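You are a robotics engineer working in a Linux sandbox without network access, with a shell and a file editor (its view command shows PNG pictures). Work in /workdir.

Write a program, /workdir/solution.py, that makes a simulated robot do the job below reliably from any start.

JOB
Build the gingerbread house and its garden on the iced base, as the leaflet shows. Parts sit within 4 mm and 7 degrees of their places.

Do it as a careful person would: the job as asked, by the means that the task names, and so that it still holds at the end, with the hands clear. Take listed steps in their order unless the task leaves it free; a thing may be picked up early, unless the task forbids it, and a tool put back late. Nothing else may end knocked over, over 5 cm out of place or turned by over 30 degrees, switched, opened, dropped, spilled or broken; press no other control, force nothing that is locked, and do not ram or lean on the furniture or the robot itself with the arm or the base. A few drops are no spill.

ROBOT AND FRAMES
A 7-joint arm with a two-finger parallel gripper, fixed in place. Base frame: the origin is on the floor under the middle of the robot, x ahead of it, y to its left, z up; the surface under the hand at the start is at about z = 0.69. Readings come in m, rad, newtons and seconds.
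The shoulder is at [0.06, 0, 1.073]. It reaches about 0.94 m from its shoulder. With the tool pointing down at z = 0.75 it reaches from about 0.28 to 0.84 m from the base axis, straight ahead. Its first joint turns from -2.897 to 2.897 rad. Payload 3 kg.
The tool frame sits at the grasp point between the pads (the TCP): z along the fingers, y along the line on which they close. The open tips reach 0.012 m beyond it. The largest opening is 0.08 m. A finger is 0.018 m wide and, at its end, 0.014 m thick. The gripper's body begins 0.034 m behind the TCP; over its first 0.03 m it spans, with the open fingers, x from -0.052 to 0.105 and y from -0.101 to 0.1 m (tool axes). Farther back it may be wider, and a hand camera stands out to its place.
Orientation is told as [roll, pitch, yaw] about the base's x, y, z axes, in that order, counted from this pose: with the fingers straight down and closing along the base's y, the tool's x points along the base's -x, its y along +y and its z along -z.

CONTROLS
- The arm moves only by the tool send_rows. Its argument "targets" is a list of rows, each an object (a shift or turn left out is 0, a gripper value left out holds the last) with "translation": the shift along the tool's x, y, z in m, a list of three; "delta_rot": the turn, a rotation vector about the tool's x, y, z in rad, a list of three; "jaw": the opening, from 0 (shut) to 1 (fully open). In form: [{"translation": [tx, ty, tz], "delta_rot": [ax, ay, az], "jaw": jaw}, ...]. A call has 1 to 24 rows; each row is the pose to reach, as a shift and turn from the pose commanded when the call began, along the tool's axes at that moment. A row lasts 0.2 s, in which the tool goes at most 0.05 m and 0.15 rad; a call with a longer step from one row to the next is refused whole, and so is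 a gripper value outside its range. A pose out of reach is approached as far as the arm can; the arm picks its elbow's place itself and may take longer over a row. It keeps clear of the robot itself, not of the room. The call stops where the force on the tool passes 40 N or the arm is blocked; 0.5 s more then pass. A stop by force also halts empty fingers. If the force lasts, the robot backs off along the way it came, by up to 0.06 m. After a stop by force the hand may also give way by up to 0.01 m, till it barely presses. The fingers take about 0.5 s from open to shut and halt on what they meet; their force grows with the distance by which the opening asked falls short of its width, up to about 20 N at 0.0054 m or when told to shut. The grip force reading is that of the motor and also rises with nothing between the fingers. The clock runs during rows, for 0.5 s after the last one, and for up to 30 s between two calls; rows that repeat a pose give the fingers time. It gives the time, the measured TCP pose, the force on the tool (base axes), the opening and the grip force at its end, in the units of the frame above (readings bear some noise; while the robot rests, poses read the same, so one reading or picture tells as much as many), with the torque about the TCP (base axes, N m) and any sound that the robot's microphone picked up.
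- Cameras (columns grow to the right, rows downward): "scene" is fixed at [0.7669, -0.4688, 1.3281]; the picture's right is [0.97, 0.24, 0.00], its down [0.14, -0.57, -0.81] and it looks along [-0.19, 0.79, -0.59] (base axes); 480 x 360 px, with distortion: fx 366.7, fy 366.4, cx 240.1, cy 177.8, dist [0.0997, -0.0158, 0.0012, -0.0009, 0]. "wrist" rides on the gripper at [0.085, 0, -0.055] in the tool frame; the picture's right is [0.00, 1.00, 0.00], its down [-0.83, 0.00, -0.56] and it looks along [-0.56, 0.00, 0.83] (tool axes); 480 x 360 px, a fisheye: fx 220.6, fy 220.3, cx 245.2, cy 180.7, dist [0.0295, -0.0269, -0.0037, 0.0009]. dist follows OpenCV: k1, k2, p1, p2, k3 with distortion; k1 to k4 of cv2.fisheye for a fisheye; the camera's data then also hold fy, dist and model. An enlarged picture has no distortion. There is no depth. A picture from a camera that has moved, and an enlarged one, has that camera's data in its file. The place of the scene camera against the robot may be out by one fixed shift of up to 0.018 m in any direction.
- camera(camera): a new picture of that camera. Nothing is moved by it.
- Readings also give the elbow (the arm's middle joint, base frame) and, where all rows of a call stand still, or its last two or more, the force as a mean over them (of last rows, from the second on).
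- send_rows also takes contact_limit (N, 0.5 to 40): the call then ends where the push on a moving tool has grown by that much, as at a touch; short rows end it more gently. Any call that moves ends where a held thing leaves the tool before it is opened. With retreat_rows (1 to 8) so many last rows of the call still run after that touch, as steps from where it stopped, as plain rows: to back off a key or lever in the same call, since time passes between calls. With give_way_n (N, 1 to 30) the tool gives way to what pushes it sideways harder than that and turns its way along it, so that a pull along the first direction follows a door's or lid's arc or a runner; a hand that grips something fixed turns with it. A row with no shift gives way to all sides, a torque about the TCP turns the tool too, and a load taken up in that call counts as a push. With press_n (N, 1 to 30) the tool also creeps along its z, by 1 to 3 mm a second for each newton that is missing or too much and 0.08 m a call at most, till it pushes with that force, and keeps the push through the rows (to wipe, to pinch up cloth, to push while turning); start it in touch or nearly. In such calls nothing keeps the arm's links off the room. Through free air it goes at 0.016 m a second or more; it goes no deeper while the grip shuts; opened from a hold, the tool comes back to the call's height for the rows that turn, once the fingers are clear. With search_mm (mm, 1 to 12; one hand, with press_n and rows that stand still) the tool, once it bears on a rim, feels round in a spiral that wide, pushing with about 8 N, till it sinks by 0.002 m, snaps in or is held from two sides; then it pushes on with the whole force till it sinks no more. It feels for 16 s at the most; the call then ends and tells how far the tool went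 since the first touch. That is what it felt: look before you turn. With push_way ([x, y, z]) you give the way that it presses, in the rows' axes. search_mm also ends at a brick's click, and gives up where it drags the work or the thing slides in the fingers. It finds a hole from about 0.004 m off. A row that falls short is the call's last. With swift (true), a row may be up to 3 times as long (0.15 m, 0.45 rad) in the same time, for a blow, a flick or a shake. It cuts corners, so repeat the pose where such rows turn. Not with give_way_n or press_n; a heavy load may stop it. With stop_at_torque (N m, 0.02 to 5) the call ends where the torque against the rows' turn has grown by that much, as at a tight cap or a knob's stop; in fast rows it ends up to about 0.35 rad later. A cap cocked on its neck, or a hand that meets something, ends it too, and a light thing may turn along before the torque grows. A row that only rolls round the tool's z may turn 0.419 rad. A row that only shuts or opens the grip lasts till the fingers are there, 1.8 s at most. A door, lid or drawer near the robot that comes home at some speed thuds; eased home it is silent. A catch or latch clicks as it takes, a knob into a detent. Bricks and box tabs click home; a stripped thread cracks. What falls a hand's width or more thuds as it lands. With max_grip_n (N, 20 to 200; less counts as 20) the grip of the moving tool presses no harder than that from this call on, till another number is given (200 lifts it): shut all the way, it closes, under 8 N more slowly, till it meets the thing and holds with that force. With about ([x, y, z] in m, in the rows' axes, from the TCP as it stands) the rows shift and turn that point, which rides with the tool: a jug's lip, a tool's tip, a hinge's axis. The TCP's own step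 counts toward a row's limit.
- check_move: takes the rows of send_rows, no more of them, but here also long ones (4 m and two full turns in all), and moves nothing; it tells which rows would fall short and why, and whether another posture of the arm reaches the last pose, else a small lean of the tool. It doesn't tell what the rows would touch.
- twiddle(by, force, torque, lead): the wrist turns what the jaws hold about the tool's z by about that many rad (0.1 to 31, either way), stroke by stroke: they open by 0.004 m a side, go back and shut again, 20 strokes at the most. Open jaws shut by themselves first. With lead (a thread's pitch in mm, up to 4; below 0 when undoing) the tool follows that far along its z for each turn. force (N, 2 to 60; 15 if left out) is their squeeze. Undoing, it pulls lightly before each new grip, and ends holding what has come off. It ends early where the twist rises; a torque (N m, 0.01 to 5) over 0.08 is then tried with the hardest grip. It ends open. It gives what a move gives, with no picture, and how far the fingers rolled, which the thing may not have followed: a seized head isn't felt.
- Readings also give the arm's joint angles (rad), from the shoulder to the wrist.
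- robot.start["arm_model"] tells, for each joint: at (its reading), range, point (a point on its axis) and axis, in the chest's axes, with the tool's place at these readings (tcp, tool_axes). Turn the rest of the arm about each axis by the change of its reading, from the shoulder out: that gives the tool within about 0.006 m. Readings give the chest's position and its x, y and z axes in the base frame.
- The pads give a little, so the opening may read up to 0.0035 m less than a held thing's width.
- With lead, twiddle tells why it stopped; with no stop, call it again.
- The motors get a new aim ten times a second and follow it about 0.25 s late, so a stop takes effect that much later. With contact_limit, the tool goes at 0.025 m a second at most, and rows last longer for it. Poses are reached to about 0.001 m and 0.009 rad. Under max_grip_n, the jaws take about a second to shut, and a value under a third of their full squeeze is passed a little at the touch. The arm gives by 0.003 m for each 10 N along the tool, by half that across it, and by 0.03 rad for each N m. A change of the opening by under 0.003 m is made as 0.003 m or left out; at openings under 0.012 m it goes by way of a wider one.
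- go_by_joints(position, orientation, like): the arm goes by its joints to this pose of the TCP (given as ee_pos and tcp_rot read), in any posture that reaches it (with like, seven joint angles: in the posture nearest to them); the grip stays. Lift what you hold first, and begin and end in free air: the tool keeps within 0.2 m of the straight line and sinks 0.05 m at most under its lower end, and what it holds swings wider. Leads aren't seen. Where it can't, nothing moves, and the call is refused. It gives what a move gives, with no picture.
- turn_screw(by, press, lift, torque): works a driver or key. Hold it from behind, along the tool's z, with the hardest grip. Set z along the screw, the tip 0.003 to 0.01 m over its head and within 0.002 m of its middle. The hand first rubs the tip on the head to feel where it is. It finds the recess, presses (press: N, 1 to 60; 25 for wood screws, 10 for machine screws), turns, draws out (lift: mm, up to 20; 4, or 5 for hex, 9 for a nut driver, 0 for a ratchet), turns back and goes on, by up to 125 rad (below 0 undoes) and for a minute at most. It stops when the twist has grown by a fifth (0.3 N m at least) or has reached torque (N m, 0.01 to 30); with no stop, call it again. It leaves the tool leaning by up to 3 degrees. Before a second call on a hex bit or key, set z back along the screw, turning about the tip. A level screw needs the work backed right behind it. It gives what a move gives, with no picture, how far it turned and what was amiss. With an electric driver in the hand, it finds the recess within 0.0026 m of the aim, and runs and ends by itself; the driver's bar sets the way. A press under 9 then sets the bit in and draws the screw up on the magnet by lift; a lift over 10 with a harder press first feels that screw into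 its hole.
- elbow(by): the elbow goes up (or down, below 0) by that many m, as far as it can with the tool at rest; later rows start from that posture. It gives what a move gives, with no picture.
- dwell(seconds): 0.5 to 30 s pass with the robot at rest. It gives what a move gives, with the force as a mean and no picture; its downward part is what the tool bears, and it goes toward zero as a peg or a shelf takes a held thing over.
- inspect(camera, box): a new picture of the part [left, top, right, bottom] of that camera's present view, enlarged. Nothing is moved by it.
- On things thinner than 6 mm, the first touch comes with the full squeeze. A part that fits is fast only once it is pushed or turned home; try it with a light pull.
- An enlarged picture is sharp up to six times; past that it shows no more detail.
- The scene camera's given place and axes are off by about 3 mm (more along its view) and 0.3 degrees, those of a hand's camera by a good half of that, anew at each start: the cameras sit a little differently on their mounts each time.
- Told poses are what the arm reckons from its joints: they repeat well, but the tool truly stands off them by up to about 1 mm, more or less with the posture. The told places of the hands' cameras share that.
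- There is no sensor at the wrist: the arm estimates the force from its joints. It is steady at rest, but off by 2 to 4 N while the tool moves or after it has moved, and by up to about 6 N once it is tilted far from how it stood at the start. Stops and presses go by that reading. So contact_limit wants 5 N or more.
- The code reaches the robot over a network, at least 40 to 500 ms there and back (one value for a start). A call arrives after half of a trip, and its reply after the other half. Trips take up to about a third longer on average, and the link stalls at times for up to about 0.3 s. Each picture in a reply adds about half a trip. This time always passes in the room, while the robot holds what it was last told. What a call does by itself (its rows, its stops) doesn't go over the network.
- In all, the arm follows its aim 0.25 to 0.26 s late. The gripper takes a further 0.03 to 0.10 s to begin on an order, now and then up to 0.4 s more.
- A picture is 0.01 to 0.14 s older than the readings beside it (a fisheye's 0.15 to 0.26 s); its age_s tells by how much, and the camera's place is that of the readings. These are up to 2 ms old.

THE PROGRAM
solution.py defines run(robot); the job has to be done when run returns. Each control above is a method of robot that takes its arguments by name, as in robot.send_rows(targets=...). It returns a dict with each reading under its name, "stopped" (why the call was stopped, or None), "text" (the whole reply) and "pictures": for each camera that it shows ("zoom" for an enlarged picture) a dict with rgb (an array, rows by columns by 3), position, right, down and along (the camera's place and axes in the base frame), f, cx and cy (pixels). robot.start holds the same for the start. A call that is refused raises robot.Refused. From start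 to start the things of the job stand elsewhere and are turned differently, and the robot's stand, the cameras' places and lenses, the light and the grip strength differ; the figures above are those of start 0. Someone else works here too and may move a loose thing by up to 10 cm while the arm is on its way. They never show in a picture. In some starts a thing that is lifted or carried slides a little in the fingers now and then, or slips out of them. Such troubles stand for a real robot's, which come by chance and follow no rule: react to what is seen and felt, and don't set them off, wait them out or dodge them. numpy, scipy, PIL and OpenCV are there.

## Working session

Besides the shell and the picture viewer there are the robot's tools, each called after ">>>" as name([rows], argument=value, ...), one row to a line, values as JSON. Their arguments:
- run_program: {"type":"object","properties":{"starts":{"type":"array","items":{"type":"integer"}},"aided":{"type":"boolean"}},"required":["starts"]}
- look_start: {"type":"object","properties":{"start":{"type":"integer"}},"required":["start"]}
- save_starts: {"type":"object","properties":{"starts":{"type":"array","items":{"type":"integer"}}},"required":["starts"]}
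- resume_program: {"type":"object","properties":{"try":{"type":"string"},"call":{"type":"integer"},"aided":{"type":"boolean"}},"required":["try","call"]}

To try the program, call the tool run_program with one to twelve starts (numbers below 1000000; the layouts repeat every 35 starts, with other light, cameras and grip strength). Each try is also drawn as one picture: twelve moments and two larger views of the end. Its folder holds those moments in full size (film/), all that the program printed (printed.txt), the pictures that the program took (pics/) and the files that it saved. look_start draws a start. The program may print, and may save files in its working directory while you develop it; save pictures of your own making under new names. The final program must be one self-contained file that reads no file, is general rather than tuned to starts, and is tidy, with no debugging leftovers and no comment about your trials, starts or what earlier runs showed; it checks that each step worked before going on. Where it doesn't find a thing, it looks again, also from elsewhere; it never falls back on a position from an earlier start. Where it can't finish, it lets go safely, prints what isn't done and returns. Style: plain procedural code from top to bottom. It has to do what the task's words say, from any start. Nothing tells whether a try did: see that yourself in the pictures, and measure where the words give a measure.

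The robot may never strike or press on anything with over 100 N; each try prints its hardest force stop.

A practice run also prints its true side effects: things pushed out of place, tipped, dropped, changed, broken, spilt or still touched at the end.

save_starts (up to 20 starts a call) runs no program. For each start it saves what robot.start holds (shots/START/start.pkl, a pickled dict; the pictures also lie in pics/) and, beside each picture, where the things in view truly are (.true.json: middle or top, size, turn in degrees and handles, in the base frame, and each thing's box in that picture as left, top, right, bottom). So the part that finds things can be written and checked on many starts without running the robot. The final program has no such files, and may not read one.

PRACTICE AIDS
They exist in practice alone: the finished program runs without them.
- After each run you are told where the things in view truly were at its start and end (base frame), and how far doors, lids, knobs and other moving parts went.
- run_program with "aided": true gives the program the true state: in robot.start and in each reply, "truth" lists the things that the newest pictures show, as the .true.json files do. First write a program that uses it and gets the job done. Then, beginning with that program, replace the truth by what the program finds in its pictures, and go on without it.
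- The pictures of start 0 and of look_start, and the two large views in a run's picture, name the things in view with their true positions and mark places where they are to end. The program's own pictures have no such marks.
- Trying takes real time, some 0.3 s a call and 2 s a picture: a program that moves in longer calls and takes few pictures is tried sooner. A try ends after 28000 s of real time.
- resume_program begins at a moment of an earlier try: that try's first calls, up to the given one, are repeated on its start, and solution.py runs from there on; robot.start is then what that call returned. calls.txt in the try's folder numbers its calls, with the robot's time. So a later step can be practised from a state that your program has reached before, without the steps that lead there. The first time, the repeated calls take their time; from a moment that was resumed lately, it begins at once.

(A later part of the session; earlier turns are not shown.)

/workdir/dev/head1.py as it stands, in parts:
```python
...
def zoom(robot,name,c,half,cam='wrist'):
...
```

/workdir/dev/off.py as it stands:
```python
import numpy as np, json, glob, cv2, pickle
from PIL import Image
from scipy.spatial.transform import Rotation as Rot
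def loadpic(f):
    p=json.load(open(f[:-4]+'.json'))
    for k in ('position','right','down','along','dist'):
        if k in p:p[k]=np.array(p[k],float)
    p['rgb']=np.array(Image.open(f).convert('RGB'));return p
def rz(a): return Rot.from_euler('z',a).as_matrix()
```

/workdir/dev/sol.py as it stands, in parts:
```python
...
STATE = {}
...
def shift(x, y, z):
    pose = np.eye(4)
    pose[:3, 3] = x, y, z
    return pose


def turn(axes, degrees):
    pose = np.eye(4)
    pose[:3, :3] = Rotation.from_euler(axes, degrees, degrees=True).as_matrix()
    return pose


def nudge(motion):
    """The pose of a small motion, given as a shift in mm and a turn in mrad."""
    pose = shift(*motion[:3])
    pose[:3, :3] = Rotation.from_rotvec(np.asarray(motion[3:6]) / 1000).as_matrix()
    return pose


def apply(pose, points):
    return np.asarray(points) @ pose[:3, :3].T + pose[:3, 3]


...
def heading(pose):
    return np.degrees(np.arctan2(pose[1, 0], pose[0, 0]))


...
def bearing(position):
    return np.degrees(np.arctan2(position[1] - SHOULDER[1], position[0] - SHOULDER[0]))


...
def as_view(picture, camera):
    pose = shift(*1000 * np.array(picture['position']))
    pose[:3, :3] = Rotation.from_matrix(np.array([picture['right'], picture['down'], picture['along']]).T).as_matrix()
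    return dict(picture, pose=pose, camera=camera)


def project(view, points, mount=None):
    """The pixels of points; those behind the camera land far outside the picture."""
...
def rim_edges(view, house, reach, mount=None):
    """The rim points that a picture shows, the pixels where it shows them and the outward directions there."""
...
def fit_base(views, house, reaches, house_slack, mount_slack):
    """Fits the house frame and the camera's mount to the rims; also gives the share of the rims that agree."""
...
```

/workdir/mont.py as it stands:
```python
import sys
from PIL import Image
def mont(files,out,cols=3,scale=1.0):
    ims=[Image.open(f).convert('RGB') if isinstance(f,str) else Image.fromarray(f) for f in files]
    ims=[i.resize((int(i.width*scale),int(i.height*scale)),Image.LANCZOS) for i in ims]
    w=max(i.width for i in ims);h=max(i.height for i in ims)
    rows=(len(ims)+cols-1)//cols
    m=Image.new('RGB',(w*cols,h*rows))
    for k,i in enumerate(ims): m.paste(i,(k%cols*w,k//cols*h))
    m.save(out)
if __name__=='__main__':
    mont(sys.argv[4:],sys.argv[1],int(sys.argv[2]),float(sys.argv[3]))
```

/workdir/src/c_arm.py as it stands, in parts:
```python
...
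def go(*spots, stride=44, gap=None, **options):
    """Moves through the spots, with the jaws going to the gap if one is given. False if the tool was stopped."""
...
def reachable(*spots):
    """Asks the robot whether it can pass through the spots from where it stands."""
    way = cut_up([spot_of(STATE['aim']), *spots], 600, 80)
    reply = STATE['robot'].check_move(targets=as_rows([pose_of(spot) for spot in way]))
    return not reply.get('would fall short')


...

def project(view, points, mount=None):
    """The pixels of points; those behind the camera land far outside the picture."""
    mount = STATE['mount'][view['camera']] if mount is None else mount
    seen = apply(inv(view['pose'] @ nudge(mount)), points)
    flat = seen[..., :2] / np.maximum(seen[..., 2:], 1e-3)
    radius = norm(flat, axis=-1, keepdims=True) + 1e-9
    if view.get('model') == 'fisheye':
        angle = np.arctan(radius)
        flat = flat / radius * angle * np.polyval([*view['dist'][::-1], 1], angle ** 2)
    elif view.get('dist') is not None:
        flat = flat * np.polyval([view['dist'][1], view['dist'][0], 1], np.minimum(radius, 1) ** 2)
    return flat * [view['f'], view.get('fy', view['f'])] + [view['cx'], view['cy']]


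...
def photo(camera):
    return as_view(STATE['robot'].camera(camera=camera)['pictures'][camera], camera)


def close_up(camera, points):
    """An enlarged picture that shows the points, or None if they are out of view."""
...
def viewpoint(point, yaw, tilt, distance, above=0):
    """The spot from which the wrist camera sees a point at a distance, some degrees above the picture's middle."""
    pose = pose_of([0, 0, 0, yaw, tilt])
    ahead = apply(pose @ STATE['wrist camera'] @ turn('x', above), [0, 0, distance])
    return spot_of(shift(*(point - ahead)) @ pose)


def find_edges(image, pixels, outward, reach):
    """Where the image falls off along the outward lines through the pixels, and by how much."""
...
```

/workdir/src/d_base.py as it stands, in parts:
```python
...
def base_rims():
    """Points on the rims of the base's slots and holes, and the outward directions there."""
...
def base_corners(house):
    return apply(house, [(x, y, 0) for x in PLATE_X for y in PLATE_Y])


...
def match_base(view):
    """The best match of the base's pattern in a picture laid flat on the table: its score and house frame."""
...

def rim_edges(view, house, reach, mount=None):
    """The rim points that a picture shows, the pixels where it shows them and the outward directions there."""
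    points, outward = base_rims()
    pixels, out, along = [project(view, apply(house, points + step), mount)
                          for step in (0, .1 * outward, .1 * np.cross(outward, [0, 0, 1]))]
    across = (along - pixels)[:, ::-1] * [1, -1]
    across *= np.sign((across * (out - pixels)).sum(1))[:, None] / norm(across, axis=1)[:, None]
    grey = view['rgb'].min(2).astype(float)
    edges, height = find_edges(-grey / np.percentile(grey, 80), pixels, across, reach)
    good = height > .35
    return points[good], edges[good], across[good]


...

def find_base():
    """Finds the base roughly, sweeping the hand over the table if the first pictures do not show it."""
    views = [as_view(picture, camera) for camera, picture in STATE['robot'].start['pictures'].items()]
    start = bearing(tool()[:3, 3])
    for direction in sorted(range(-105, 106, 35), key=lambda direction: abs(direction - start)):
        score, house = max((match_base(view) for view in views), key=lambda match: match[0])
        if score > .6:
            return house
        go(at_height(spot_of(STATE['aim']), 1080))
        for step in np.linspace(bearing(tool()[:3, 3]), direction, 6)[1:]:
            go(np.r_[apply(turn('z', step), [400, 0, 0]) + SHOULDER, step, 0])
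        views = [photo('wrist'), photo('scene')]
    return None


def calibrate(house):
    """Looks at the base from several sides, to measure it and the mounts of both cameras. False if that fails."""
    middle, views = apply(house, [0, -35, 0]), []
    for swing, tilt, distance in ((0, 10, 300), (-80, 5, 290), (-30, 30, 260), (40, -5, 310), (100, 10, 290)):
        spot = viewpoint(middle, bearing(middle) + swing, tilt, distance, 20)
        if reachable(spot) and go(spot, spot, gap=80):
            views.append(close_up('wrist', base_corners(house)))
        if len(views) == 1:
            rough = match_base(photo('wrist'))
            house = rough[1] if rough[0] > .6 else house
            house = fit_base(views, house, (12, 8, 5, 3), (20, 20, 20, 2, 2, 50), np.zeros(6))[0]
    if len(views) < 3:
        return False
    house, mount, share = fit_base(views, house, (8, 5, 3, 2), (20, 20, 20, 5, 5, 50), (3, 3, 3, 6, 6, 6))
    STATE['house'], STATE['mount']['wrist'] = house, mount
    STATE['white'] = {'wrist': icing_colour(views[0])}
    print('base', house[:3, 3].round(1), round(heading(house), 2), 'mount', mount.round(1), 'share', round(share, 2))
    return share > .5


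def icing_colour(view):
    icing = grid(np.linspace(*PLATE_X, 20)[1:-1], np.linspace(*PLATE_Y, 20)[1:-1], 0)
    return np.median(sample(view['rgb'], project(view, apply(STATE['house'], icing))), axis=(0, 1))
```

>>> run_program(starts=[0,1,4,8,9,5])

```text
start 0: the program ran to its end; ended at 50 s after 53 calls; force stops 0; side effects: none; picture: runs/011_start0/film.png
truly, at the start (base frame, m): heart gable middle [0.402, 0.579, 0.762], turned -45.0 degrees; window gable middle [0.434, 0.441, 0.762], turned -45.0 degrees; house wall middle [0.307, 0.484, 0.736], turned -45.0 degrees; fence piece middle [0.257, 0.434, 0.724], turned -45.0 degrees; tree foot middle [0.788, 0.208, 0.736], turned -45.0 degrees; house wall middle [0.374, 0.381, 0.736], turned -45.0 degrees; fence piece middle [0.328, 0.335, 0.724], turned -45.0 degrees; tree foot middle [0.851, 0.144, 0.736], turned -45.0 degrees; chocolate door middle [0.505, 0.498, 0.731], turned -45.0 degrees; tree top middle [0.742, 0.162, 0.739], turned -45.0 degrees; candy post middle [0.911, 0.084, 0.737], turned -45.0 degrees; roof panel middle [0.664, 0.077, 0.714], turned -45.0 degrees; tree top middle [0.805, 0.098, 0.739], turned -45.0 degrees; candy post middle [0.865, 0.038, 0.737], turned -45.0 degrees; roof panel middle [0.745, -0.004, 0.714], turned -45.0 degrees; red gumdrop middle [0.515, 0.063, 0.716], turned -45.0 degrees
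truly, at the end (base frame, m): heart gable middle [0.402, 0.579, 0.762], turned -45.0 degrees; window gable middle [0.434, 0.441, 0.762], turned -45.0 degrees; house wall middle [0.307, 0.484, 0.736], turned -45.0 degrees; fence piece middle [0.257, 0.434, 0.724], turned -45.0 degrees; tree foot middle [0.788, 0.208, 0.736], turned -45.0 degrees; house wall middle [0.374, 0.381, 0.736], turned -45.0 degrees; fence piece middle [0.328, 0.335, 0.724], turned -45.0 degrees; tree foot middle [0.851, 0.144, 0.736], turned -45.0 degrees; chocolate door middle [0.505, 0.498, 0.731], turned -45.0 degrees; tree top middle [0.742, 0.162, 0.739], turned -45.0 degrees; candy post middle [0.911, 0.084, 0.737], turned -45.0 degrees; roof panel middle [0.664, 0.077, 0.714], turned -45.0 degrees; tree top middle [0.805, 0.098, 0.739], turned -45.0 degrees; candy post middle [0.865, 0.038, 0.737], turned -45.0 degrees; roof panel middle [0.745, -0.004, 0.714], turned -45.0 degrees; red gumdrop middle [0.515, 0.063, 0.716], turned -45.0 degrees
rough [568.74873734 276.74873734 720.        ] -45.000000000000014 2.2019429206848145
base [571.8 275.7 718.7] -44.92 mount [-0.2 -0.5  0.7 -0.7  0.4 -1.4] share 1.0
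True 25.474384784698486 20.9
-360 -130 True 395 [-0.4  0.2 -0.1] 0.28 [0.955, -0.093, 0.258, 2.466, 0.033, 0.761, 0.405]
-240 -130 True 361 [ 0.2  0.1 -0. ] 0.13 [0.929, -0.188, 0.026, 2.574, 0.005, 0.754, 0.164]
-120 -130 True 358 [ 0.2 -0.   0.1] 0.13 [0.796, -0.201, -0.122, 2.585, -0.037, 0.754, -0.082]
0 -130 True 386 [ 0.  -0.1  0.4] 0.13 [0.675, -0.12, -0.264, 2.494, -0.047, 0.764, -0.339]
120 -130 True 440 [-0.4 -0.7 -0.1] 0.13 [0.565, 0.04, -0.372, 2.309, 0.017, 0.796, -0.607]
240 -130 True 513 [ 0.1 -0.4 -0.2] 0.13 [0.476, 0.269, -0.473, 2.03, 0.155, 0.878, -0.867]
360 -130 True 600 [-0.6 -0.3 -0.7] 0.05 [0.274, 0.536, -0.45, 1.641, 0.262, 1.025, -1.045]
300 -20 True 675 [ 0.  -1.   0.4] 0.15 [0.379, 0.822, -0.417, 1.183, 0.127, 1.386, -0.766]
180 -20 True 614 [-0.  -0.6  0.7] 0.13 [0.613, 0.538, -0.447, 1.576, 0.08, 1.297, -0.62]
-180 -20 True 523 [ 0.2 -0.5  0.2] 0.13 [1.009, 0.22, -0.213, 1.993, 0.051, 1.197, -0.016]
-300 -20 True 531 [-0.3 -0.7  0.5] 0.06 [1.173, 0.3, -0.173, 1.963, 0.117, 1.145, 0.152]
63.668819427490234 48.8

start 1: the program ran to its end; ended at 40 s after 53 calls; force stops 0; side effects: none; picture: runs/011_start1/film.png
truly, at the start (base frame, m): heart gable middle [0.594, 0.025, 0.762], turned -90.0 degrees; window gable middle [0.519, -0.095, 0.762], turned -90.0 degrees; house wall middle [0.459, 0.025, 0.736], turned -90.0 degrees; fence piece middle [0.389, 0.025, 0.724], turned -90.0 degrees; tree foot middle [0.604, -0.51, 0.736], turned -90.0 degrees; house wall middle [0.434, -0.095, 0.736], turned -90.0 degrees; fence piece middle [0.369, -0.095, 0.724], turned -90.0 degrees; tree foot middle [0.604, -0.6, 0.736], turned -90.0 degrees; chocolate door middle [0.609, -0.105, 0.731], turned -90.0 degrees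; tree top middle [0.539, -0.51, 0.739], turned -90.0 degrees; candy post middle [0.604, -0.685, 0.737], turned -90.0 degrees; roof panel middle [0.424, -0.515, 0.714], turned -90.0 degrees; tree top middle [0.539, -0.6, 0.739], turned -90.0 degrees; candy post middle [0.539, -0.685, 0.737], turned -90.0 degrees; roof panel middle [0.424, -0.63, 0.714], turned -90.0 degrees; red gumdrop middle [0.309, -0.42, 0.716], turned -90.0 degrees
truly, at the end (base frame, m): heart gable middle [0.594, 0.025, 0.762], turned -90.0 degrees; window gable middle [0.519, -0.095, 0.762], turned -90.0 degrees; house wall middle [0.459, 0.025, 0.736], turned -90.0 degrees; fence piece middle [0.389, 0.025, 0.724], turned -90.0 degrees; tree foot middle [0.604, -0.51, 0.736], turned -90.0 degrees; house wall middle [0.434, -0.095, 0.736], turned -90.0 degrees; fence piece middle [0.369, -0.095, 0.724], turned -90.0 degrees; tree foot middle [0.604, -0.6, 0.736], turned -90.0 degrees; chocolate door middle [0.609, -0.105, 0.731], turned -90.0 degrees; tree top middle [0.539, -0.51, 0.739], turned -90.0 degrees; candy post middle [0.604, -0.685, 0.737], turned -90.0 degrees; roof panel middle [0.424, -0.515, 0.714], turned -90.0 degrees; tree top middle [0.539, -0.6, 0.739], turned -90.0 degrees; candy post middle [0.539, -0.685, 0.737], turned -90.0 degrees; roof panel middle [0.424, -0.63, 0.714], turned -90.0 degrees; red gumdrop middle [0.309, -0.42, 0.716], turned -90.0 degrees
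rough [ 511. -304.  720.] -90.00000000000001 5.128481149673462
base [ 498.8 -311.1  719. ] -90.17 mount [-2.5  1.   2.5  4.9 -0.7  1.8] share 1.0
True 27.330877542495728 19.4
-360 -130 True 250 [ 0.4  0.  -0.9] 0.26 [-0.543, -0.78, 0.792, 2.89, 0.653, 0.965, -0.319]
-240 -130 True 253 [ 0.   0.3 -0.5] 0.14 [-0.768, -0.681, 0.62, 2.897, 0.492, 0.887, -0.583]
-120 -130 True 295 [-0.5 -0.2  0.2] 0.19 [-1.021, -0.463, 0.503, 2.78, 0.307, 0.794, -0.777]
0 -130 True 366 [ 0.2 -0.2  0.2] 0.18 [-1.176, -0.188, 0.393, 2.559, 0.106, 0.757, -0.862]
120 -130 True 454 [ 0.4 -0.3  0.1] 0.22 [-1.239, 0.082, 0.291, 2.255, -0.031, 0.806, -0.922]
240 -130 True 553 [ 0.5  0.5 -0.2] 0.14 [-1.314, 0.365, 0.279, 1.864, -0.12, 0.929, -0.977]
360 -130 True 659 [ 0.7  0.2 -0.2] 0.14 [-1.292, 0.71, 0.215, 1.302, -0.15, 1.145, -1.061]
300 -20 True 692 [0.1 0.3 0. ] 0.24 [-0.997, 0.883, 0.136, 1.023, -0.309, 1.419, -0.822]
180 -20 True 608 [0.1 0.9 0.1] 0.27 [-1.004, 0.494, 0.23, 1.602, -0.309, 1.26, -0.658]
-180 -20 True 427 [ 0.6  0.7 -0.2] 0.27 [-0.71, -0.066, 0.431, 2.354, -0.049, 1.098, -0.248]
-300 -20 True 402 [-0.2  0.4 -0.6] 0.14 [-0.565, -0.066, 0.541, 2.44, 0.031, 1.019, -0.044]
61.35858130455017 40.2

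start 4: the program ran to its end; ended at 61 s after 53 calls; force stops 0; side effects: none; picture: runs/011_start4/film.png
truly, at the start (base frame, m): heart gable middle [0.594, 0.075, 0.762], turned -90.0 degrees; window gable middle [0.519, -0.045, 0.762], turned -90.0 degrees; house wall middle [0.459, 0.075, 0.736], turned -90.0 degrees; fence piece middle [0.389, 0.075, 0.724], turned -90.0 degrees; tree foot middle [0.604, -0.46, 0.736], turned -90.0 degrees; house wall middle [0.434, -0.045, 0.736], turned -90.0 degrees; fence piece middle [0.369, -0.045, 0.724], turned -90.0 degrees; tree foot middle [0.604, -0.55, 0.736], turned -90.0 degrees; chocolate door middle [0.609, -0.055, 0.731], turned -90.0 degrees; tree top middle [0.539, -0.46, 0.739], turned -90.0 degrees; candy post middle [0.604, -0.635, 0.737], turned -90.0 degrees; roof panel middle [0.424, -0.465, 0.714], turned -90.0 degrees; tree top middle [0.539, -0.55, 0.739], turned -90.0 degrees; candy post middle [0.539, -0.635, 0.737], turned -90.0 degrees; roof panel middle [0.424, -0.58, 0.714], turned -90.0 degrees; red gumdrop middle [0.309, -0.37, 0.716], turned -90.0 degrees
truly, at the end (base frame, m): heart gable middle [0.594, 0.075, 0.762], turned -90.0 degrees; window gable middle [0.519, -0.045, 0.762], turned -90.0 degrees; house wall middle [0.459, 0.075, 0.736], turned -90.0 degrees; fence piece middle [0.389, 0.075, 0.724], turned -90.0 degrees; tree foot middle [0.604, -0.46, 0.736], turned -90.0 degrees; house wall middle [0.434, -0.045, 0.736], turned -90.0 degrees; fence piece middle [0.369, -0.045, 0.724], turned -90.0 degrees; tree foot middle [0.604, -0.55, 0.736], turned -90.0 degrees; chocolate door middle [0.609, -0.055, 0.731], turned -90.0 degrees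; tree top middle [0.539, -0.46, 0.739], turned -90.0 degrees; candy post middle [0.604, -0.635, 0.737], turned -90.0 degrees; roof panel middle [0.424, -0.465, 0.714], turned -90.0 degrees; tree top middle [0.539, -0.55, 0.739], turned -90.0 degrees; candy post middle [0.539, -0.635, 0.737], turned -90.0 degrees; roof panel middle [0.424, -0.58, 0.714], turned -90.0 degrees; red gumdrop middle [0.309, -0.37, 0.716], turned -90.0 degrees
rough [ 495. -260.  720.] -90.00000000000001 2.5541093349456787
base [ 498.4 -259.6  718.9] -89.86 mount [-0.6 -0.  -0.3 -2.6  2.4 -1. ] share 1.0
True 29.118660926818848 24.2
-360 -130 True 259 [-0.9  0.2  0.5] 0.3 [-0.251, -0.663, 0.637, 2.878, 0.494, 0.887, -0.049]
-240 -130 True 246 [-0.3  0.1  0.2] 0.27 [-0.44, -0.663, 0.435, 2.929, 0.351, 0.862, -0.325]
-120 -130 True 273 [-0.3 -0.1  0.4] 0.27 [-0.672, -0.513, 0.271, 2.852, 0.187, 0.799, -0.565]
0 -130 True 334 [ 0.  -0.3 -0. ] 0.27 [-0.815, -0.278, 0.119, 2.662, 0.049, 0.759, -0.737]
120 -130 True 416 [-0.4 -0.   0.4] 0.18 [-0.887, -0.03, 0.0, 2.389, 0.0, 0.784, -0.888]
240 -130 True 511 [-0.3 -0.   0.2] 0.34 [-0.948, 0.236, -0.072, 2.035, 0.023, 0.874, -1.031]
360 -130 True 615 [-0.3 -0.  -0.3] 0.27 [-1.072, 0.541, -0.044, 1.567, 0.026, 1.038, -1.122]
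300 -20 True 654 [ 0.2  0.5 -0.1] 0.11 [-0.817, 0.698, -0.079, 1.339, -0.162, 1.278, -0.824]
180 -20 True 574 [0.1 0.3 0.1] 0.24 [-0.709, 0.375, -0.054, 1.773, -0.176, 1.189, -0.681]
-180 -20 True 416 [-0.4  0.1  0.1] 0.23 [-0.363, -0.096, 0.192, 2.395, -0.035, 1.101, -0.155]
-300 -20 True 403 [-0.   0.6  0.5] 0.23 [-0.227, -0.059, 0.318, 2.436, 0.044, 1.026, 0.058]
72.40921568870544 59.1

start 8: the program ran to its end; ended at 43 s after 53 calls; force stops 0; side effects: none; picture: runs/011_start8/film.png
truly, at the start (base frame, m): heart gable middle [0.438, 0.473, 0.762], turned -45.0 degrees; window gable middle [0.469, 0.335, 0.762], turned -45.0 degrees; house wall middle [0.342, 0.378, 0.736], turned -45.0 degrees; fence piece middle [0.293, 0.328, 0.724], turned -45.0 degrees; tree foot middle [0.823, 0.102, 0.736], turned -45.0 degrees; house wall middle [0.409, 0.275, 0.736], turned -45.0 degrees; fence piece middle [0.363, 0.229, 0.724], turned -45.0 degrees; tree foot middle [0.887, 0.038, 0.736], turned -45.0 degrees; chocolate door middle [0.54, 0.392, 0.731], turned -45.0 degrees; tree top middle [0.777, 0.056, 0.739], turned -45.0 degrees; candy post middle [0.947, -0.022, 0.737], turned -45.0 degrees; roof panel middle [0.699, -0.029, 0.714], turned -45.0 degrees; tree top middle [0.841, -0.008, 0.739], turned -45.0 degrees; candy post middle [0.901, -0.068, 0.737], turned -45.0 degrees; roof panel middle [0.781, -0.11, 0.714], turned -45.0 degrees; red gumdrop middle [0.551, -0.043, 0.716], turned -45.0 degrees
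truly, at the end (base frame, m): heart gable middle [0.438, 0.473, 0.762], turned -45.0 degrees; window gable middle [0.469, 0.335, 0.762], turned -45.0 degrees; house wall middle [0.342, 0.378, 0.736], turned -45.0 degrees; fence piece middle [0.293, 0.328, 0.724], turned -45.0 degrees; tree foot middle [0.823, 0.102, 0.736], turned -45.0 degrees; house wall middle [0.409, 0.275, 0.736], turned -45.0 degrees; fence piece middle [0.363, 0.229, 0.724], turned -45.0 degrees; tree foot middle [0.887, 0.038, 0.736], turned -45.0 degrees; chocolate door middle [0.54, 0.392, 0.731], turned -45.0 degrees; tree top middle [0.777, 0.056, 0.739], turned -45.0 degrees; candy post middle [0.947, -0.022, 0.737], turned -45.0 degrees; roof panel middle [0.699, -0.029, 0.714], turned -45.0 degrees; tree top middle [0.841, -0.008, 0.739], turned -45.0 degrees; candy post middle [0.901, -0.068, 0.737], turned -45.0 degrees; roof panel middle [0.781, -0.11, 0.714], turned -45.0 degrees; red gumdrop middle [0.551, -0.043, 0.716], turned -45.0 degrees
rough [608.74873734 168.74873734 720.        ] -45.000000000000014 4.5498433113098145
base [607.5 169.6 718.6] -45.08 mount [ 0.6  0.7  0.9  4.9 -3.5  0.9] share 1.0
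True 29.0203800201416 19.1
-360 -130 True 321 [-0.  -0.1 -0.7] 0.16 [0.433, -0.382, 0.62, 2.697, 0.309, 0.791, 0.014]
-240 -130 True 311 [ 0.5 -0.  -0.6] 0.01 [0.307, -0.382, 0.429, 2.731, 0.222, 0.778, -0.236]
-120 -130 True 336 [ 0.2 -0.   0.3] 0.01 [0.155, -0.279, 0.267, 2.655, 0.103, 0.763, -0.445]
0 -130 True 390 [ 0.4 -0.3  0. ] 0.01 [0.035, -0.103, 0.136, 2.477, 0.016, 0.77, -0.625]
120 -130 True 466 [ 0.3 -0.2  0.3] 0.01 [-0.054, 0.11, 0.044, 2.211, -0.01, 0.822, -0.787]
240 -130 True 555 [ 0.2 -0.9  0.4] 0.01 [-0.138, 0.358, -0.007, 1.854, 0.0, 0.932, -0.929]
360 -130 True 653 [-0.1 -1.1 -0. ] 0.01 [-0.223, 0.677, -0.028, 1.339, 0.016, 1.127, -1.037]
300 -20 True 705 [-0.2 -0.   0.2] 0.21 [0.01, 0.963, -0.068, 0.874, -0.14, 1.494, -0.796]
180 -20 True 630 [ 0.2 -0.   0.4] 0.19 [0.12, 0.56, -0.038, 1.48, -0.157, 1.312, -0.644]
-180 -20 True 484 [ 0.3  0.1 -0.1] 0.19 [0.431, 0.106, 0.195, 2.145, -0.068, 1.157, -0.12]
-300 -20 True 471 [-0.1 -0.  -0.4] 0.19 [0.55, 0.14, 0.304, 2.194, -0.026, 1.082, 0.084]
65.33384537696838 42.3

start 9: the program ran to its end; ended at 46 s after 53 calls; force stops 0; side effects: none; picture: runs/011_start9/film.png
truly, at the start (base frame, m): heart gable middle [0.508, -0.332, 0.762], turned -135.0 degrees; window gable middle [0.371, -0.363, 0.762], turned -135.0 degrees; house wall middle [0.413, -0.236, 0.736], turned -135.0 degrees; fence piece middle [0.363, -0.187, 0.724], turned -135.0 degrees; tree foot middle [0.137, -0.717, 0.736], turned -135.0 degrees; house wall middle [0.31, -0.303, 0.736], turned -135.0 degrees; fence piece middle [0.264, -0.257, 0.724], turned -135.0 degrees; tree foot middle [0.074, -0.781, 0.736], turned -135.0 degrees; chocolate door middle [0.427, -0.434, 0.731], turned -135.0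 degrees; tree top middle [0.091, -0.671, 0.739], turned -135.0 degrees; candy post middle [0.013, -0.841, 0.737], turned -135.0 degrees; roof panel middle [0.006, -0.593, 0.714], turned -135.0 degrees; tree top middle [0.028, -0.735, 0.739], turned -135.0 degrees; candy post middle [-0.033, -0.795, 0.737], turned -135.0 degrees; roof panel middle [-0.075, -0.675, 0.714], turned -135.0 degrees; red gumdrop middle [-0.008, -0.445, 0.716], turned -135.0 degrees
truly, at the end (base frame, m): heart gable middle [0.508, -0.332, 0.762], turned -135.0 degrees; window gable middle [0.371, -0.363, 0.762], turned -135.0 degrees; house wall middle [0.413, -0.236, 0.736], turned -135.0 degrees; fence piece middle [0.363, -0.187, 0.724], turned -135.0 degrees; tree foot middle [0.137, -0.717, 0.736], turned -135.0 degrees; house wall middle [0.31, -0.303, 0.736], turned -135.0 degrees; fence piece middle [0.264, -0.257, 0.724], turned -135.0 degrees; tree foot middle [0.074, -0.781, 0.736], turned -135.0 degrees; chocolate door middle [0.427, -0.434, 0.731], turned -135.0 degrees; tree top middle [0.091, -0.671, 0.739], turned -135.0 degrees; candy post middle [0.013, -0.841, 0.737], turned -135.0 degrees; roof panel middle [0.006, -0.593, 0.714], turned -135.0 degrees; tree top middle [0.028, -0.735, 0.739], turned -135.0 degrees; candy post middle [-0.033, -0.795, 0.737], turned -135.0 degrees; roof panel middle [-0.075, -0.675, 0.714], turned -135.0 degrees; red gumdrop middle [-0.008, -0.445, 0.716], turned -135.0 degrees
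rough [ 200.74873734 -504.74873734  720.        ] -135.0 3.497675895690918
base [ 203.8 -501.3  719.6] -136.04 mount [-1.7 -0.5  1.1  4.3  0.5 18.1] share 1.0
True 28.969810962677002 20.7
-360 -130 True 285 [-0.1 -0.3  0.3] 0.09 [-1.213, -0.62, 0.794, 2.789, 0.559, 0.901, -0.087]
-240 -130 True 267 [-0.4 -0.5 -0. ] 0.18 [-1.363, -0.616, 0.6, 2.854, 0.442, 0.869, -0.349]
-120 -130 True 288 [ 0.2 -0.3  0.1] 0.18 [-1.587, -0.483, 0.454, 2.798, 0.286, 0.808, -0.578]
0 -130 True 342 [-0.6  0.2 -0. ] 0.12 [-1.744, -0.264, 0.309, 2.634, 0.113, 0.764, -0.724]
120 -130 True 420 [-0.   0.1 -0.1] 0.12 [-1.827, -0.019, 0.188, 2.377, 0.003, 0.785, -0.838]
240 -130 True 512 [-0.2 -0.3 -0.2] 0.12 [-1.957, 0.241, 0.188, 2.035, -0.061, 0.874, -0.932]
360 -130 True 612 [-0.2 -0.3 -0.3] 0.12 [-1.976, 0.538, 0.126, 1.578, -0.077, 1.035, -1.026]
300 -20 True 658 [ 0.5 -0.1  0.2] 0.21 [-1.689, 0.714, 0.066, 1.309, -0.25, 1.309, -0.744]
180 -20 True 582 [0.3 0.2 0. ] 0.24 [-1.646, 0.401, 0.143, 1.735, -0.244, 1.222, -0.597]
-180 -20 True 437 [ 0.3 -0.1 -0.1] 0.24 [-1.295, -0.04, 0.356, 2.32, -0.028, 1.122, -0.12]
-300 -20 True 427 [0.5 0.4 0.3] 0.24 [-1.15, 0.009, 0.463, 2.351, 0.026, 1.047, 0.099]
67.30480122566223 45.3

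start 5: the program ran to its end; ended at 43 s after 53 calls; force stops 0; side effects: none; picture: runs/011_start5/film.png
truly, at the start (base frame, m): heart gable middle [0.402, 0.579, 0.762], turned -45.0 degrees; window gable middle [0.434, 0.441, 0.762], turned -45.0 degrees; house wall middle [0.307, 0.484, 0.736], turned -45.0 degrees; fence piece middle [0.257, 0.434, 0.724], turned -45.0 degrees; tree foot middle [0.788, 0.208, 0.736], turned -45.0 degrees; house wall middle [0.374, 0.381, 0.736], turned -45.0 degrees; fence piece middle [0.328, 0.335, 0.724], turned -45.0 degrees; tree foot middle [0.851, 0.144, 0.736], turned -45.0 degrees; chocolate door middle [0.505, 0.498, 0.731], turned -45.0 degrees; tree top middle [0.742, 0.162, 0.739], turned -45.0 degrees; candy post middle [0.911, 0.084, 0.737], turned -45.0 degrees; roof panel middle [0.664, 0.077, 0.714], turned -45.0 degrees; tree top middle [0.805, 0.098, 0.739], turned -45.0 degrees; candy post middle [0.865, 0.038, 0.737], turned -45.0 degrees; roof panel middle [0.745, -0.004, 0.714], turned -45.0 degrees; red gumdrop middle [0.515, 0.063, 0.716], turned -45.0 degrees
truly, at the end (base frame, m): heart gable middle [0.402, 0.579, 0.762], turned -45.0 degrees; window gable middle [0.434, 0.441, 0.762], turned -45.0 degrees; house wall middle [0.307, 0.484, 0.736], turned -45.0 degrees; fence piece middle [0.257, 0.434, 0.724], turned -45.0 degrees; tree foot middle [0.788, 0.208, 0.736], turned -45.0 degrees; house wall middle [0.374, 0.381, 0.736], turned -45.0 degrees; fence piece middle [0.328, 0.335, 0.724], turned -45.0 degrees; tree foot middle [0.851, 0.144, 0.736], turned -45.0 degrees; chocolate door middle [0.505, 0.498, 0.731], turned -45.0 degrees; tree top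 middle [0.742, 0.162, 0.739], turned -45.0 degrees; candy post middle [0.911, 0.084, 0.737], turned -45.0 degrees; roof panel middle [0.664, 0.077, 0.714], turned -45.0 degrees; tree top middle [0.805, 0.098, 0.739], turned -45.0 degrees; candy post middle [0.865, 0.038, 0.737], turned -45.0 degrees; roof panel middle [0.745, -0.004, 0.714], turned -45.0 degrees; red gumdrop middle [0.515, 0.063, 0.716], turned -45.0 degrees
rough [564.74873734 272.74873734 720.        ] -45.000000000000014 4.218757390975952
base [573.1 273.8 719.8] -45.13 mount [-1.   0.9  0.7  4.6  1.8 -4. ] share 1.0
True 29.002789974212646 19.1
-360 -130 True 395 [-0.   0.5  0. ] 0.25 [0.593, -0.105, 0.616, 2.457, 0.082, 0.777, 0.367]
-240 -130 True 362 [ 0.2  0.2 -0.4] 0.19 [0.504, -0.208, 0.454, 2.569, 0.127, 0.766, 0.075]
-120 -130 True 358 [ 0.3 -0.3 -0.2] 0.1 [0.386, -0.208, 0.291, 2.583, 0.084, 0.761, -0.171]
0 -130 True 386 [-0.3 -0.2 -0.1] 0.08 [0.264, -0.119, 0.147, 2.492, 0.023, 0.768, -0.389]
120 -130 True 440 [-1.  -0.8  0. ] 0.14 [0.155, 0.035, 0.035, 2.307, -0.005, 0.801, -0.588]
240 -130 True 514 [-0.7 -0.4  0.1] 0.14 [0.056, 0.237, -0.037, 2.032, 0.007, 0.874, -0.766]
360 -130 True 601 [-0.6 -0.4  0.8] 0.14 [-0.049, 0.49, -0.07, 1.644, 0.035, 1.009, -0.909]
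300 -20 True 675 [-0.8  0.  -0.1] 0.37 [0.18, 0.777, -0.106, 1.194, -0.093, 1.375, -0.654]
180 -20 True 614 [-0.4 -0.2  0.4] 0.4 [0.302, 0.494, -0.068, 1.58, -0.106, 1.293, -0.497]
-180 -20 True 524 [-0.4  0.3 -0. ] 0.38 [0.637, 0.216, 0.176, 1.995, -0.031, 1.194, 0.052]
-300 -20 True 531 [ 0.2  0.1 -0.4] 0.26 [0.761, 0.309, 0.264, 1.957, -0.019, 1.147, 0.251]
66.38329410552979 42.4
```

```bash
cd /workdir
cat > dev/t2.py <<'E'
from sol import *
from off import loadpic
import pickle,json,time,glob
for s in (0,1,4,8,9,5):
    d=pickle.load(open(f'../runs/011_start{s}/survey.pkl','rb'));STATE.update(d['state'])
    V=[as_view(loadpic(f),'wrist') for f in sorted(glob.glob(f'../runs/011_start{s}/pics/*zoom.png'))[:5]]
    H=STATE['house'];print(s,heading(H).round(2),H[2,:3].round(4))
    m=STATE['mount']['wrist']
    for v in V:
        h,_,sh=fit_base([v],H,(3,2),(20,20,20,50,50,50),np.zeros(6))
        e=inv(H)@h
        STATE['mount']['wrist']=np.zeros(6)
        h0,_,_=fit_base([v],H,(8,5,3,2),(20,20,20,50,50,50),np.zeros(6))
        STATE['mount']['wrist']=m
        print('   ',e[:3,3].round(2),(Rotation.from_matrix(e[:3,:3]).as_rotvec()*1e3).round(1),round(sh,2),'| raw',h0[:3,3].round(1),heading(h0).round(2),v['age_s'])
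E
cd dev; python3 t2.py
```

```text
0 -44.92 [ 9.0e-04 -1.1e-03  1.0e+00]
    [ 0.07 -0.07 -0.21] [ 1.1 -0.8  0. ] 1.0 | raw [571.7 275.7 719.3] -45.0 0.247
    [-0.03  0.18  0.16] [-0.2  0.7  1.1] 1.0 | raw [572.  276.  719.7] -44.94 0.238
    [ 0.01 -0.14  0.05] [ 1.8 -0.4 -0.7] 1.0 | raw [572.  275.7 719.5] -45.05 0.23
    [ 0.3   0.05 -0.24] [ 0.9  0.  -0.4] 1.0 | raw [571.7 275.3 719.2] -45.02 0.242
    [-0.23 -0.04  0.28] [ 1.1  1.  -0.1] 1.0 | raw [571.4 275.6 719.8] -45.01 0.247
1 -90.17 [ 4.e-04 -5.e-04  1.e+00]
    [0.33 0.14 0.09] [ 1.7 -1.   0.7] 1.0 | raw [ 500.1 -309.1  721.1] -90.02 0.187
    [0.13 0.02 0.23] [0.5 0.8 2.5] 1.0 | raw [ 501.4 -311.7  721.1] -89.92 0.192
    [-0.34 -0.06 -0.21] [-0.8 -0.3 -0.7] 1.0 | raw [ 501.1 -309.8  721. ] -90.1 0.186
    [-0.19 -0.1  -0.18] [-2.7 -0.4 -0.4] 1.0 | raw [ 497.6 -308.5  720.7] -90.08 0.166
    [-0.02  0.17 -0.11] [-2.  -3.3 -0.7] 1.0 | raw [ 496.6 -310.4  720.9] -90.1 0.19
4 -89.86 [ 1.0e-04 -2.8e-03  1.0e+00]
    [ 0.06 -0.16 -0.24] [ 1.2 -0.2  0. ] 1.0 | raw [ 497.7 -259.4  718.2] -89.97 0.182
    [-0.07  0.01  0.02] [-0.9  0.1  0. ] 1.0 | raw [ 498.6 -259.1  718.5] -89.98 0.178
    [0.12 0.07 0.19] [ 1.7 -0.8 -0. ] 1.0 | raw [ 498.3 -259.2  718.8] -89.93 0.172
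    [-0.14  0.07  0.02] [0.7 0.4 0.1] 1.0 | raw [ 497.9 -259.6  718.3] -89.99 0.177
    [ 0.11 -0.03  0.  ] [-0.1  1.6 -0.2] 1.0 | raw [ 498.1 -260.3  718.6] -89.98 0.171
8 -45.08 [ 5.0e-04 -4.1e-03  1.0e+00]
    [ 0.27  0.42 -0.25] [ 0.9 -1.2 -0.9] 1.0 | raw [608.4 170.2 719.2] -45.01 0.217
    [-0.26 -0.07  0.03] [1.4 4.4 2.1] 1.0 | raw [607.7 169.5 719.4] -44.82 0.211
    [-0.01 -0.09  0.14] [-0.4  0.7  0.3] 1.0 | raw [608.  169.6 719.4] -45.0 0.209
    [ 0.01 -0.03 -0.05] [-0.6 -2.8 -0.7] 1.0 | raw [607.4 170.1 719.5] -44.95 0.203
    [ 0.1  -0.19  0.17] [ 5.2 -4.1 -1.3] 1.0 | raw [607.  169.7 719.4] -45.03 0.202
9 -136.04 [-0.0046 -0.0034  1.    ]
    [0.19 0.13 0.1 ] [1.1 2.2 1.2] 1.0 | raw [ 204.2 -502.4  720.9] -135.03 0.203
    [-0.11 -0.23 -0.03] [ 7.1 -2.2  2.2] 1.0 | raw [ 202.9 -500.9  720.6] -135.02 0.213
    [-0.2   0.2   0.25] [-0.5 -1.4 -1.6] 1.0 | raw [ 204.1 -502.2  720.7] -135.09 0.208
    [ 0.2 -0.1  0.1] [-5.2  4.5  0.2] 1.0 | raw [ 204.4 -501.8  721.4] -135.24 0.232
    [-0.04  0.02 -0.23] [-3.9 -4.3 -0.8] 1.0 | raw [ 205.4 -500.5  721. ] -135.14 0.221
5 -45.13 [ 0.0014 -0.0011  1.    ]
    [ 0.34  0.22 -0.04] [-0.5 -0.9 -0.9] 1.0 | raw [573.4 274.5 720.3] -45.44 0.218
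    [-0.15  0.05  0.25] [1.2 3.2 2.1] 1.0 | raw [574.  274.2 720.5] -45.26 0.232
    [-0.24 -0.17 -0.36] [-1.5 -0.9  0.9] 1.0 | raw [573.2 274.6 719.9] -45.32 0.221
    [ 0.05 -0.06 -0.12] [-1.2 -2.4 -0.8] 1.0 | raw [572.5 274.1 720.3] -45.42 0.224
    [-0.05 -0.05  0.05] [ 1.2 -2.9 -1.1] 1.0 | raw [572.3 273.3 720.3] -45.45 0.224
```

```bash
cd /workdir; cat > dev/t3.py <<'E'
from sol import *
from off import loadpic
import pickle,json,time,glob
for s in (0,1,4,8,9,5):
    d=pickle.load(open(f'../runs/011_start{s}/survey.pkl','rb'));STATE.update(d['state'])
    V=[as_view(loadpic(f),'wrist') for f in sorted(glob.glob(f'../runs/011_start{s}/pics/*zoom.png'))[:5]]
    H=STATE['house'];m=STATE['mount']['wrist']
    F=[]
    for v in V:
        h,_,sh=fit_base([v],H,(3,2),(20,20,20,50,50,50),np.zeros(6)); F.append(rim_edges(v,h,2))
    W=d['views'][0]
    H0=shift(*H[:3,3])@turn('z',heading(H))
    for lens in (0,1):
        def res(x):
            out=[]
            for i,(v,(p,e,a)) in enumerate(zip(V,F)):
                v2=dict(v,pose=v['pose']@nudge(x[18+6*i:24+6*i]*[.25,.25,.25,.7,.7,.7]))
                uv=project(v2,apply(H0@nudge(x[:6]*[20,20,20,1,1,50]),p),x[6:12]*[1.5,1.5,1.5,3,3,3])
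                if lens:
                    n=(uv-[v['cx'],v['cy']])/v['f'];r=norm(n,axis=1)[:,None];th=np.arctan(r)
                    q=n/r*th
                    q=q*(1+x[12:14]*.01+x[14]*.01*th**2+x[17]*.01*th**4)+x[15:17]*.01
                    t=norm(q,axis=1)[:,None]
                    uv=q/t*np.tan(t)*v['f']+[v['cx'],v['cy']]
                out.append(((uv-e)*a).sum(1)/.5)
            return np.r_[np.concatenate(out),x]
        r=least_squares(res,np.zeros(48),loss='soft_l1',f_scale=2);x=r.x
        h=H0@nudge(x[:6]*[20,20,20,1,1,50])
        print(s,lens,'rms',(r.fun[:-48].std()*.5).round(3),h[:3,3].round(2),heading(h).round(2),(x[6:12]*[1.5,1.5,1.5,3,3,3]).round(1),'lens%',x[12:18].round(2),'views',x[18:].std().round(2))
E
cd dev; python3 t3.py; python3 -c "
import json
for s in (0,9): print(json.load(open(f'/workdir/runs/011_start{s}/pics/000_wrist.json')))
import glob
print(json.load(open(sorted(glob.glob('/workdir/runs/011_start9/pics/*zoom.json'))[0])))"
```

```text
0 0 rms 0.133 [571.8  275.62 719.03] -44.99 [-0.2 -0.3  0.4 -0.3  0.2 -0.2] lens% [ 0.  0. -0.  0. -0. -0.] views 0.51
0 1 rms 0.132 [571.8  275.61 719.04] -45.01 [-0.2 -0.6  0.8  0.3  0.9  0.2] lens% [-0.13 -0.17  0.06  0.1  -0.17 -0.18] views 0.47
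1 0 rms 0.162 [ 498.83 -311.06  720.09] -90.09 [-2.4  0.7  1.3  2.6 -0.6  0.5] lens% [-0. -0.  0. -0. -0. -0.] views 0.72
1 1 rms 0.161 [ 498.82 -311.05  720.03] -90.09 [-2.2  0.5  1.5  2.4  0.7  0.6] lens% [-0.04 -0.09  0.08  0.17 -0.04 -0.17] views 0.69
4 0 rms 0.14 [ 498.45 -259.66  718.83] -89.94 [-0.5  0.1 -0.2 -2.   1.7  0.1] lens% [-0. -0.  0.  0.  0. -0.] views 0.27
4 1 rms 0.14 [ 498.44 -259.65  718.94] -89.94 [-0.5 -0.4  0.3 -0.   2.1  0.1] lens% [-0.17 -0.21 -0.05  0.03 -0.4  -0.08] views 0.24
8 0 rms 0.139 [607.51 169.58 719.28] -44.99 [-0.2 -0.1  0.1  1.3 -0.5 -0. ] lens% [ 0. -0.  0. -0.  0.  0.] views 0.78
8 1 rms 0.139 [607.5  169.58 719.33] -44.99 [-0.1 -0.6  0.6  1.9  0.6  0.2] lens% [-0.17 -0.21  0.03  0.12 -0.23 -0.22] views 0.74
9 0 rms 0.142 [ 204.14 -500.92  720.48] -135.09 [-0.6 -1.1  0.   0.6  2.7  0.8] lens% [ 0. -0. -0. -0.  0. -0.] views 0.81
9 1 rms 0.142 [ 204.14 -500.91  720.5 ] -135.09 [-0.6 -1.3  0.4  1.   2.7  0.8] lens% [-0.12 -0.14 -0.01 -0.01 -0.12 -0.02] views 0.81
5 0 rms 0.133 [573.05 273.76 720.4 ] -45.23 [-1.2  0.4 -0.1  2.1  2.2 -2.1] lens% [ 0.  0.  0. -0.  0. -0.] views 0.73
5 1 rms 0.133 [573.05 273.75 720.37] -45.24 [-1.2  0.3  0.4  2.1  2.6 -1.8] lens% [-0.14 -0.18  0.12  0.05 -0.04 -0.21] views 0.72
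{'position': [0.1652, 0.3076, 1.0734], 'right': [-0.0017, 1.0, 0.0005], 'down': [0.8262, 0.0011, 0.5633], 'along': [0.5633, 0.0015, -0.8262], 'f': 220.6, 'cx': 245.2, 'cy': 180.7, 'fy': 220.3, 'dist': [0.0295, -0.0269, -0.0037, 0.0009], 'model': 'fisheye', 'age_s': 0.256}
{'position': [-0.2212, -0.4559, 1.0479], 'right': [0.0019, 1.0, 0.0012], 'down': [0.8267, -0.0022, 0.5625], 'along': [0.5625, -0.0001, -0.8267], 'f': 220.6, 'cx': 245.2, 'cy': 180.7, 'fy': 220.3, 'dist': [0.0295, -0.0269, -0.0037, 0.0009], 'model': 'fisheye', 'age_s': 0.231}
{'position': [0.1706, -0.4587, 1.0195], 'right': [0.9725, 0.2329, -0.0017], 'down': [0.2134, -0.8881, 0.4072], 'along': [0.0933, -0.3964, -0.9134], 'f': 260.7, 'cx': 240.4, 'cy': 374.8, 'age_s': 0.203}
```

```bash
cd /workdir; python3 - <<'E'
s=open('src/d_base.py').read()
a=s.index('def rim_edges'); b=s.index('def find_base')
s=s[:a]+'''def fit_base(view, house, reaches, slack):
    """Fits the house frame to the rims in one picture; also gives the number of rim points that agree."""
    points, outward = base_rims()
    grey = view['rgb'].min(2).astype(float)
    darkness, values = -grey / np.percentile(grey, 90), np.zeros(6)

    def pixels(values, step=0):
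        return project(view, apply(house @ nudge(values * slack), points + step))

    def misses(values):
        return np.r_[((pixels(values) - edges) * across).sum(1)[height > .35], values]

    for reach in reaches:
        across = (pixels(values, np.cross(outward, [0, 0, .1])) - pixels(values))[:, ::-1] * [1, -1]
        across *= (np.sign((across * (pixels(values, .1 * outward) - pixels(values))).sum(1))
                   / (norm(across, axis=1) + 1e-9))[:, None]
        edges, height = find_edges(darkness, pixels(values), across, reach)
        values = least_squares(misses, values, loss='soft_l1', f_scale=max(.4, reach / 8)).x
    return house @ nudge(values * slack), (np.abs(misses(values)[:-6]) < 1).sum()


'''+s[b:]
a=s.index('def calibrate'); b=s.index('def icing_colour')
s=s[:a]+'''def calibrate(house):
    """Looks at the base from several sides, to measure it and the wrist camera's mount. False if that fails."""
    sightings = []
    for swing, tilt, distance in ((0, 10, 300), (-80, 0, 280), (-30, 35, 230), (40, -10, 300), (110, 10, 280)):
        middle = apply(house, [0, -35, 0])
        spot = viewpoint(middle, bearing(middle) + swing, tilt, distance, 20)
        if not (reachable(spot) and go(spot, spot, spot, gap=80)):
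            continue
        if not sightings:
            house = match_base(photo('wrist'))[1]
        view = close_up('wrist', base_corners(house))
        seen, agreeing = fit_base(view, house, (12, 8, 5, 3, 2), np.array([20, 20, 20, 20, 20, 50]))
        if agreeing > len(base_rims()[0]) / 2:
            house = shift(*seen[:3, 3]) @ turn('z', heading(seen))
            STATE['white']['wrist'] = icing_colour(view, seen)
            sightings.append((view['pose'], inv(view['pose']) @ seen))
    if len(sightings) < 3:
        return False

    def misses(values):
        errors = [inv(camera @ nudge(values[6:])) @ house @ nudge(values[:6]) @ inv(seen) for camera, seen in sightings]
        return np.concatenate([np.r_[error[:3, 3] / .3, Rotation.from_matrix(error[:3, :3]).as_rotvec() / .0015]
                               for error in errors] + [values / [20, 20, 20, .5, .5, 50, 1.5, 1.5, 1.5, 3, 3, 3]])

    values = least_squares(misses, np.zeros(12)).x
    STATE['house'], STATE['mount']['wrist'] = house @ nudge(values[:6]), values[6:]
    return True


'''+s[b:].replace('def icing_colour(view):','def icing_colour(view, house):').replace("apply(STATE['house'], icing)","apply(house, icing)")
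open('src/d_base.py','w').write(s)
s=open('src/c_arm.py').read()
s=s.replace("def project(view, points, mount=None):","def project(view, points):").replace("""    mount = STATE['mount'][view['camera']] if mount is None else mount
    seen = apply(inv(view['pose'] @ nudge(mount)), points)""","""    seen = apply(inv(view['pose'] @ nudge(STATE['mount'][view['camera']])), points)""")
open('src/c_arm.py','w').write(s)
E
python3 mont.py pics/m_sv.png 4 1.0 $(ls runs/011_start8/pics/*wrist.png | tail -11 | sed -n '1p;3p;6p;7p;8p;11p') $(ls runs/011_start5/pics/*wrist.png | tail -11 | sed -n '1p;7p;8p')  $(ls runs/011_start4/pics/*wrist.png | tail -11 | sed -n '1p;7p;10p')
```

```text
(no output)
```

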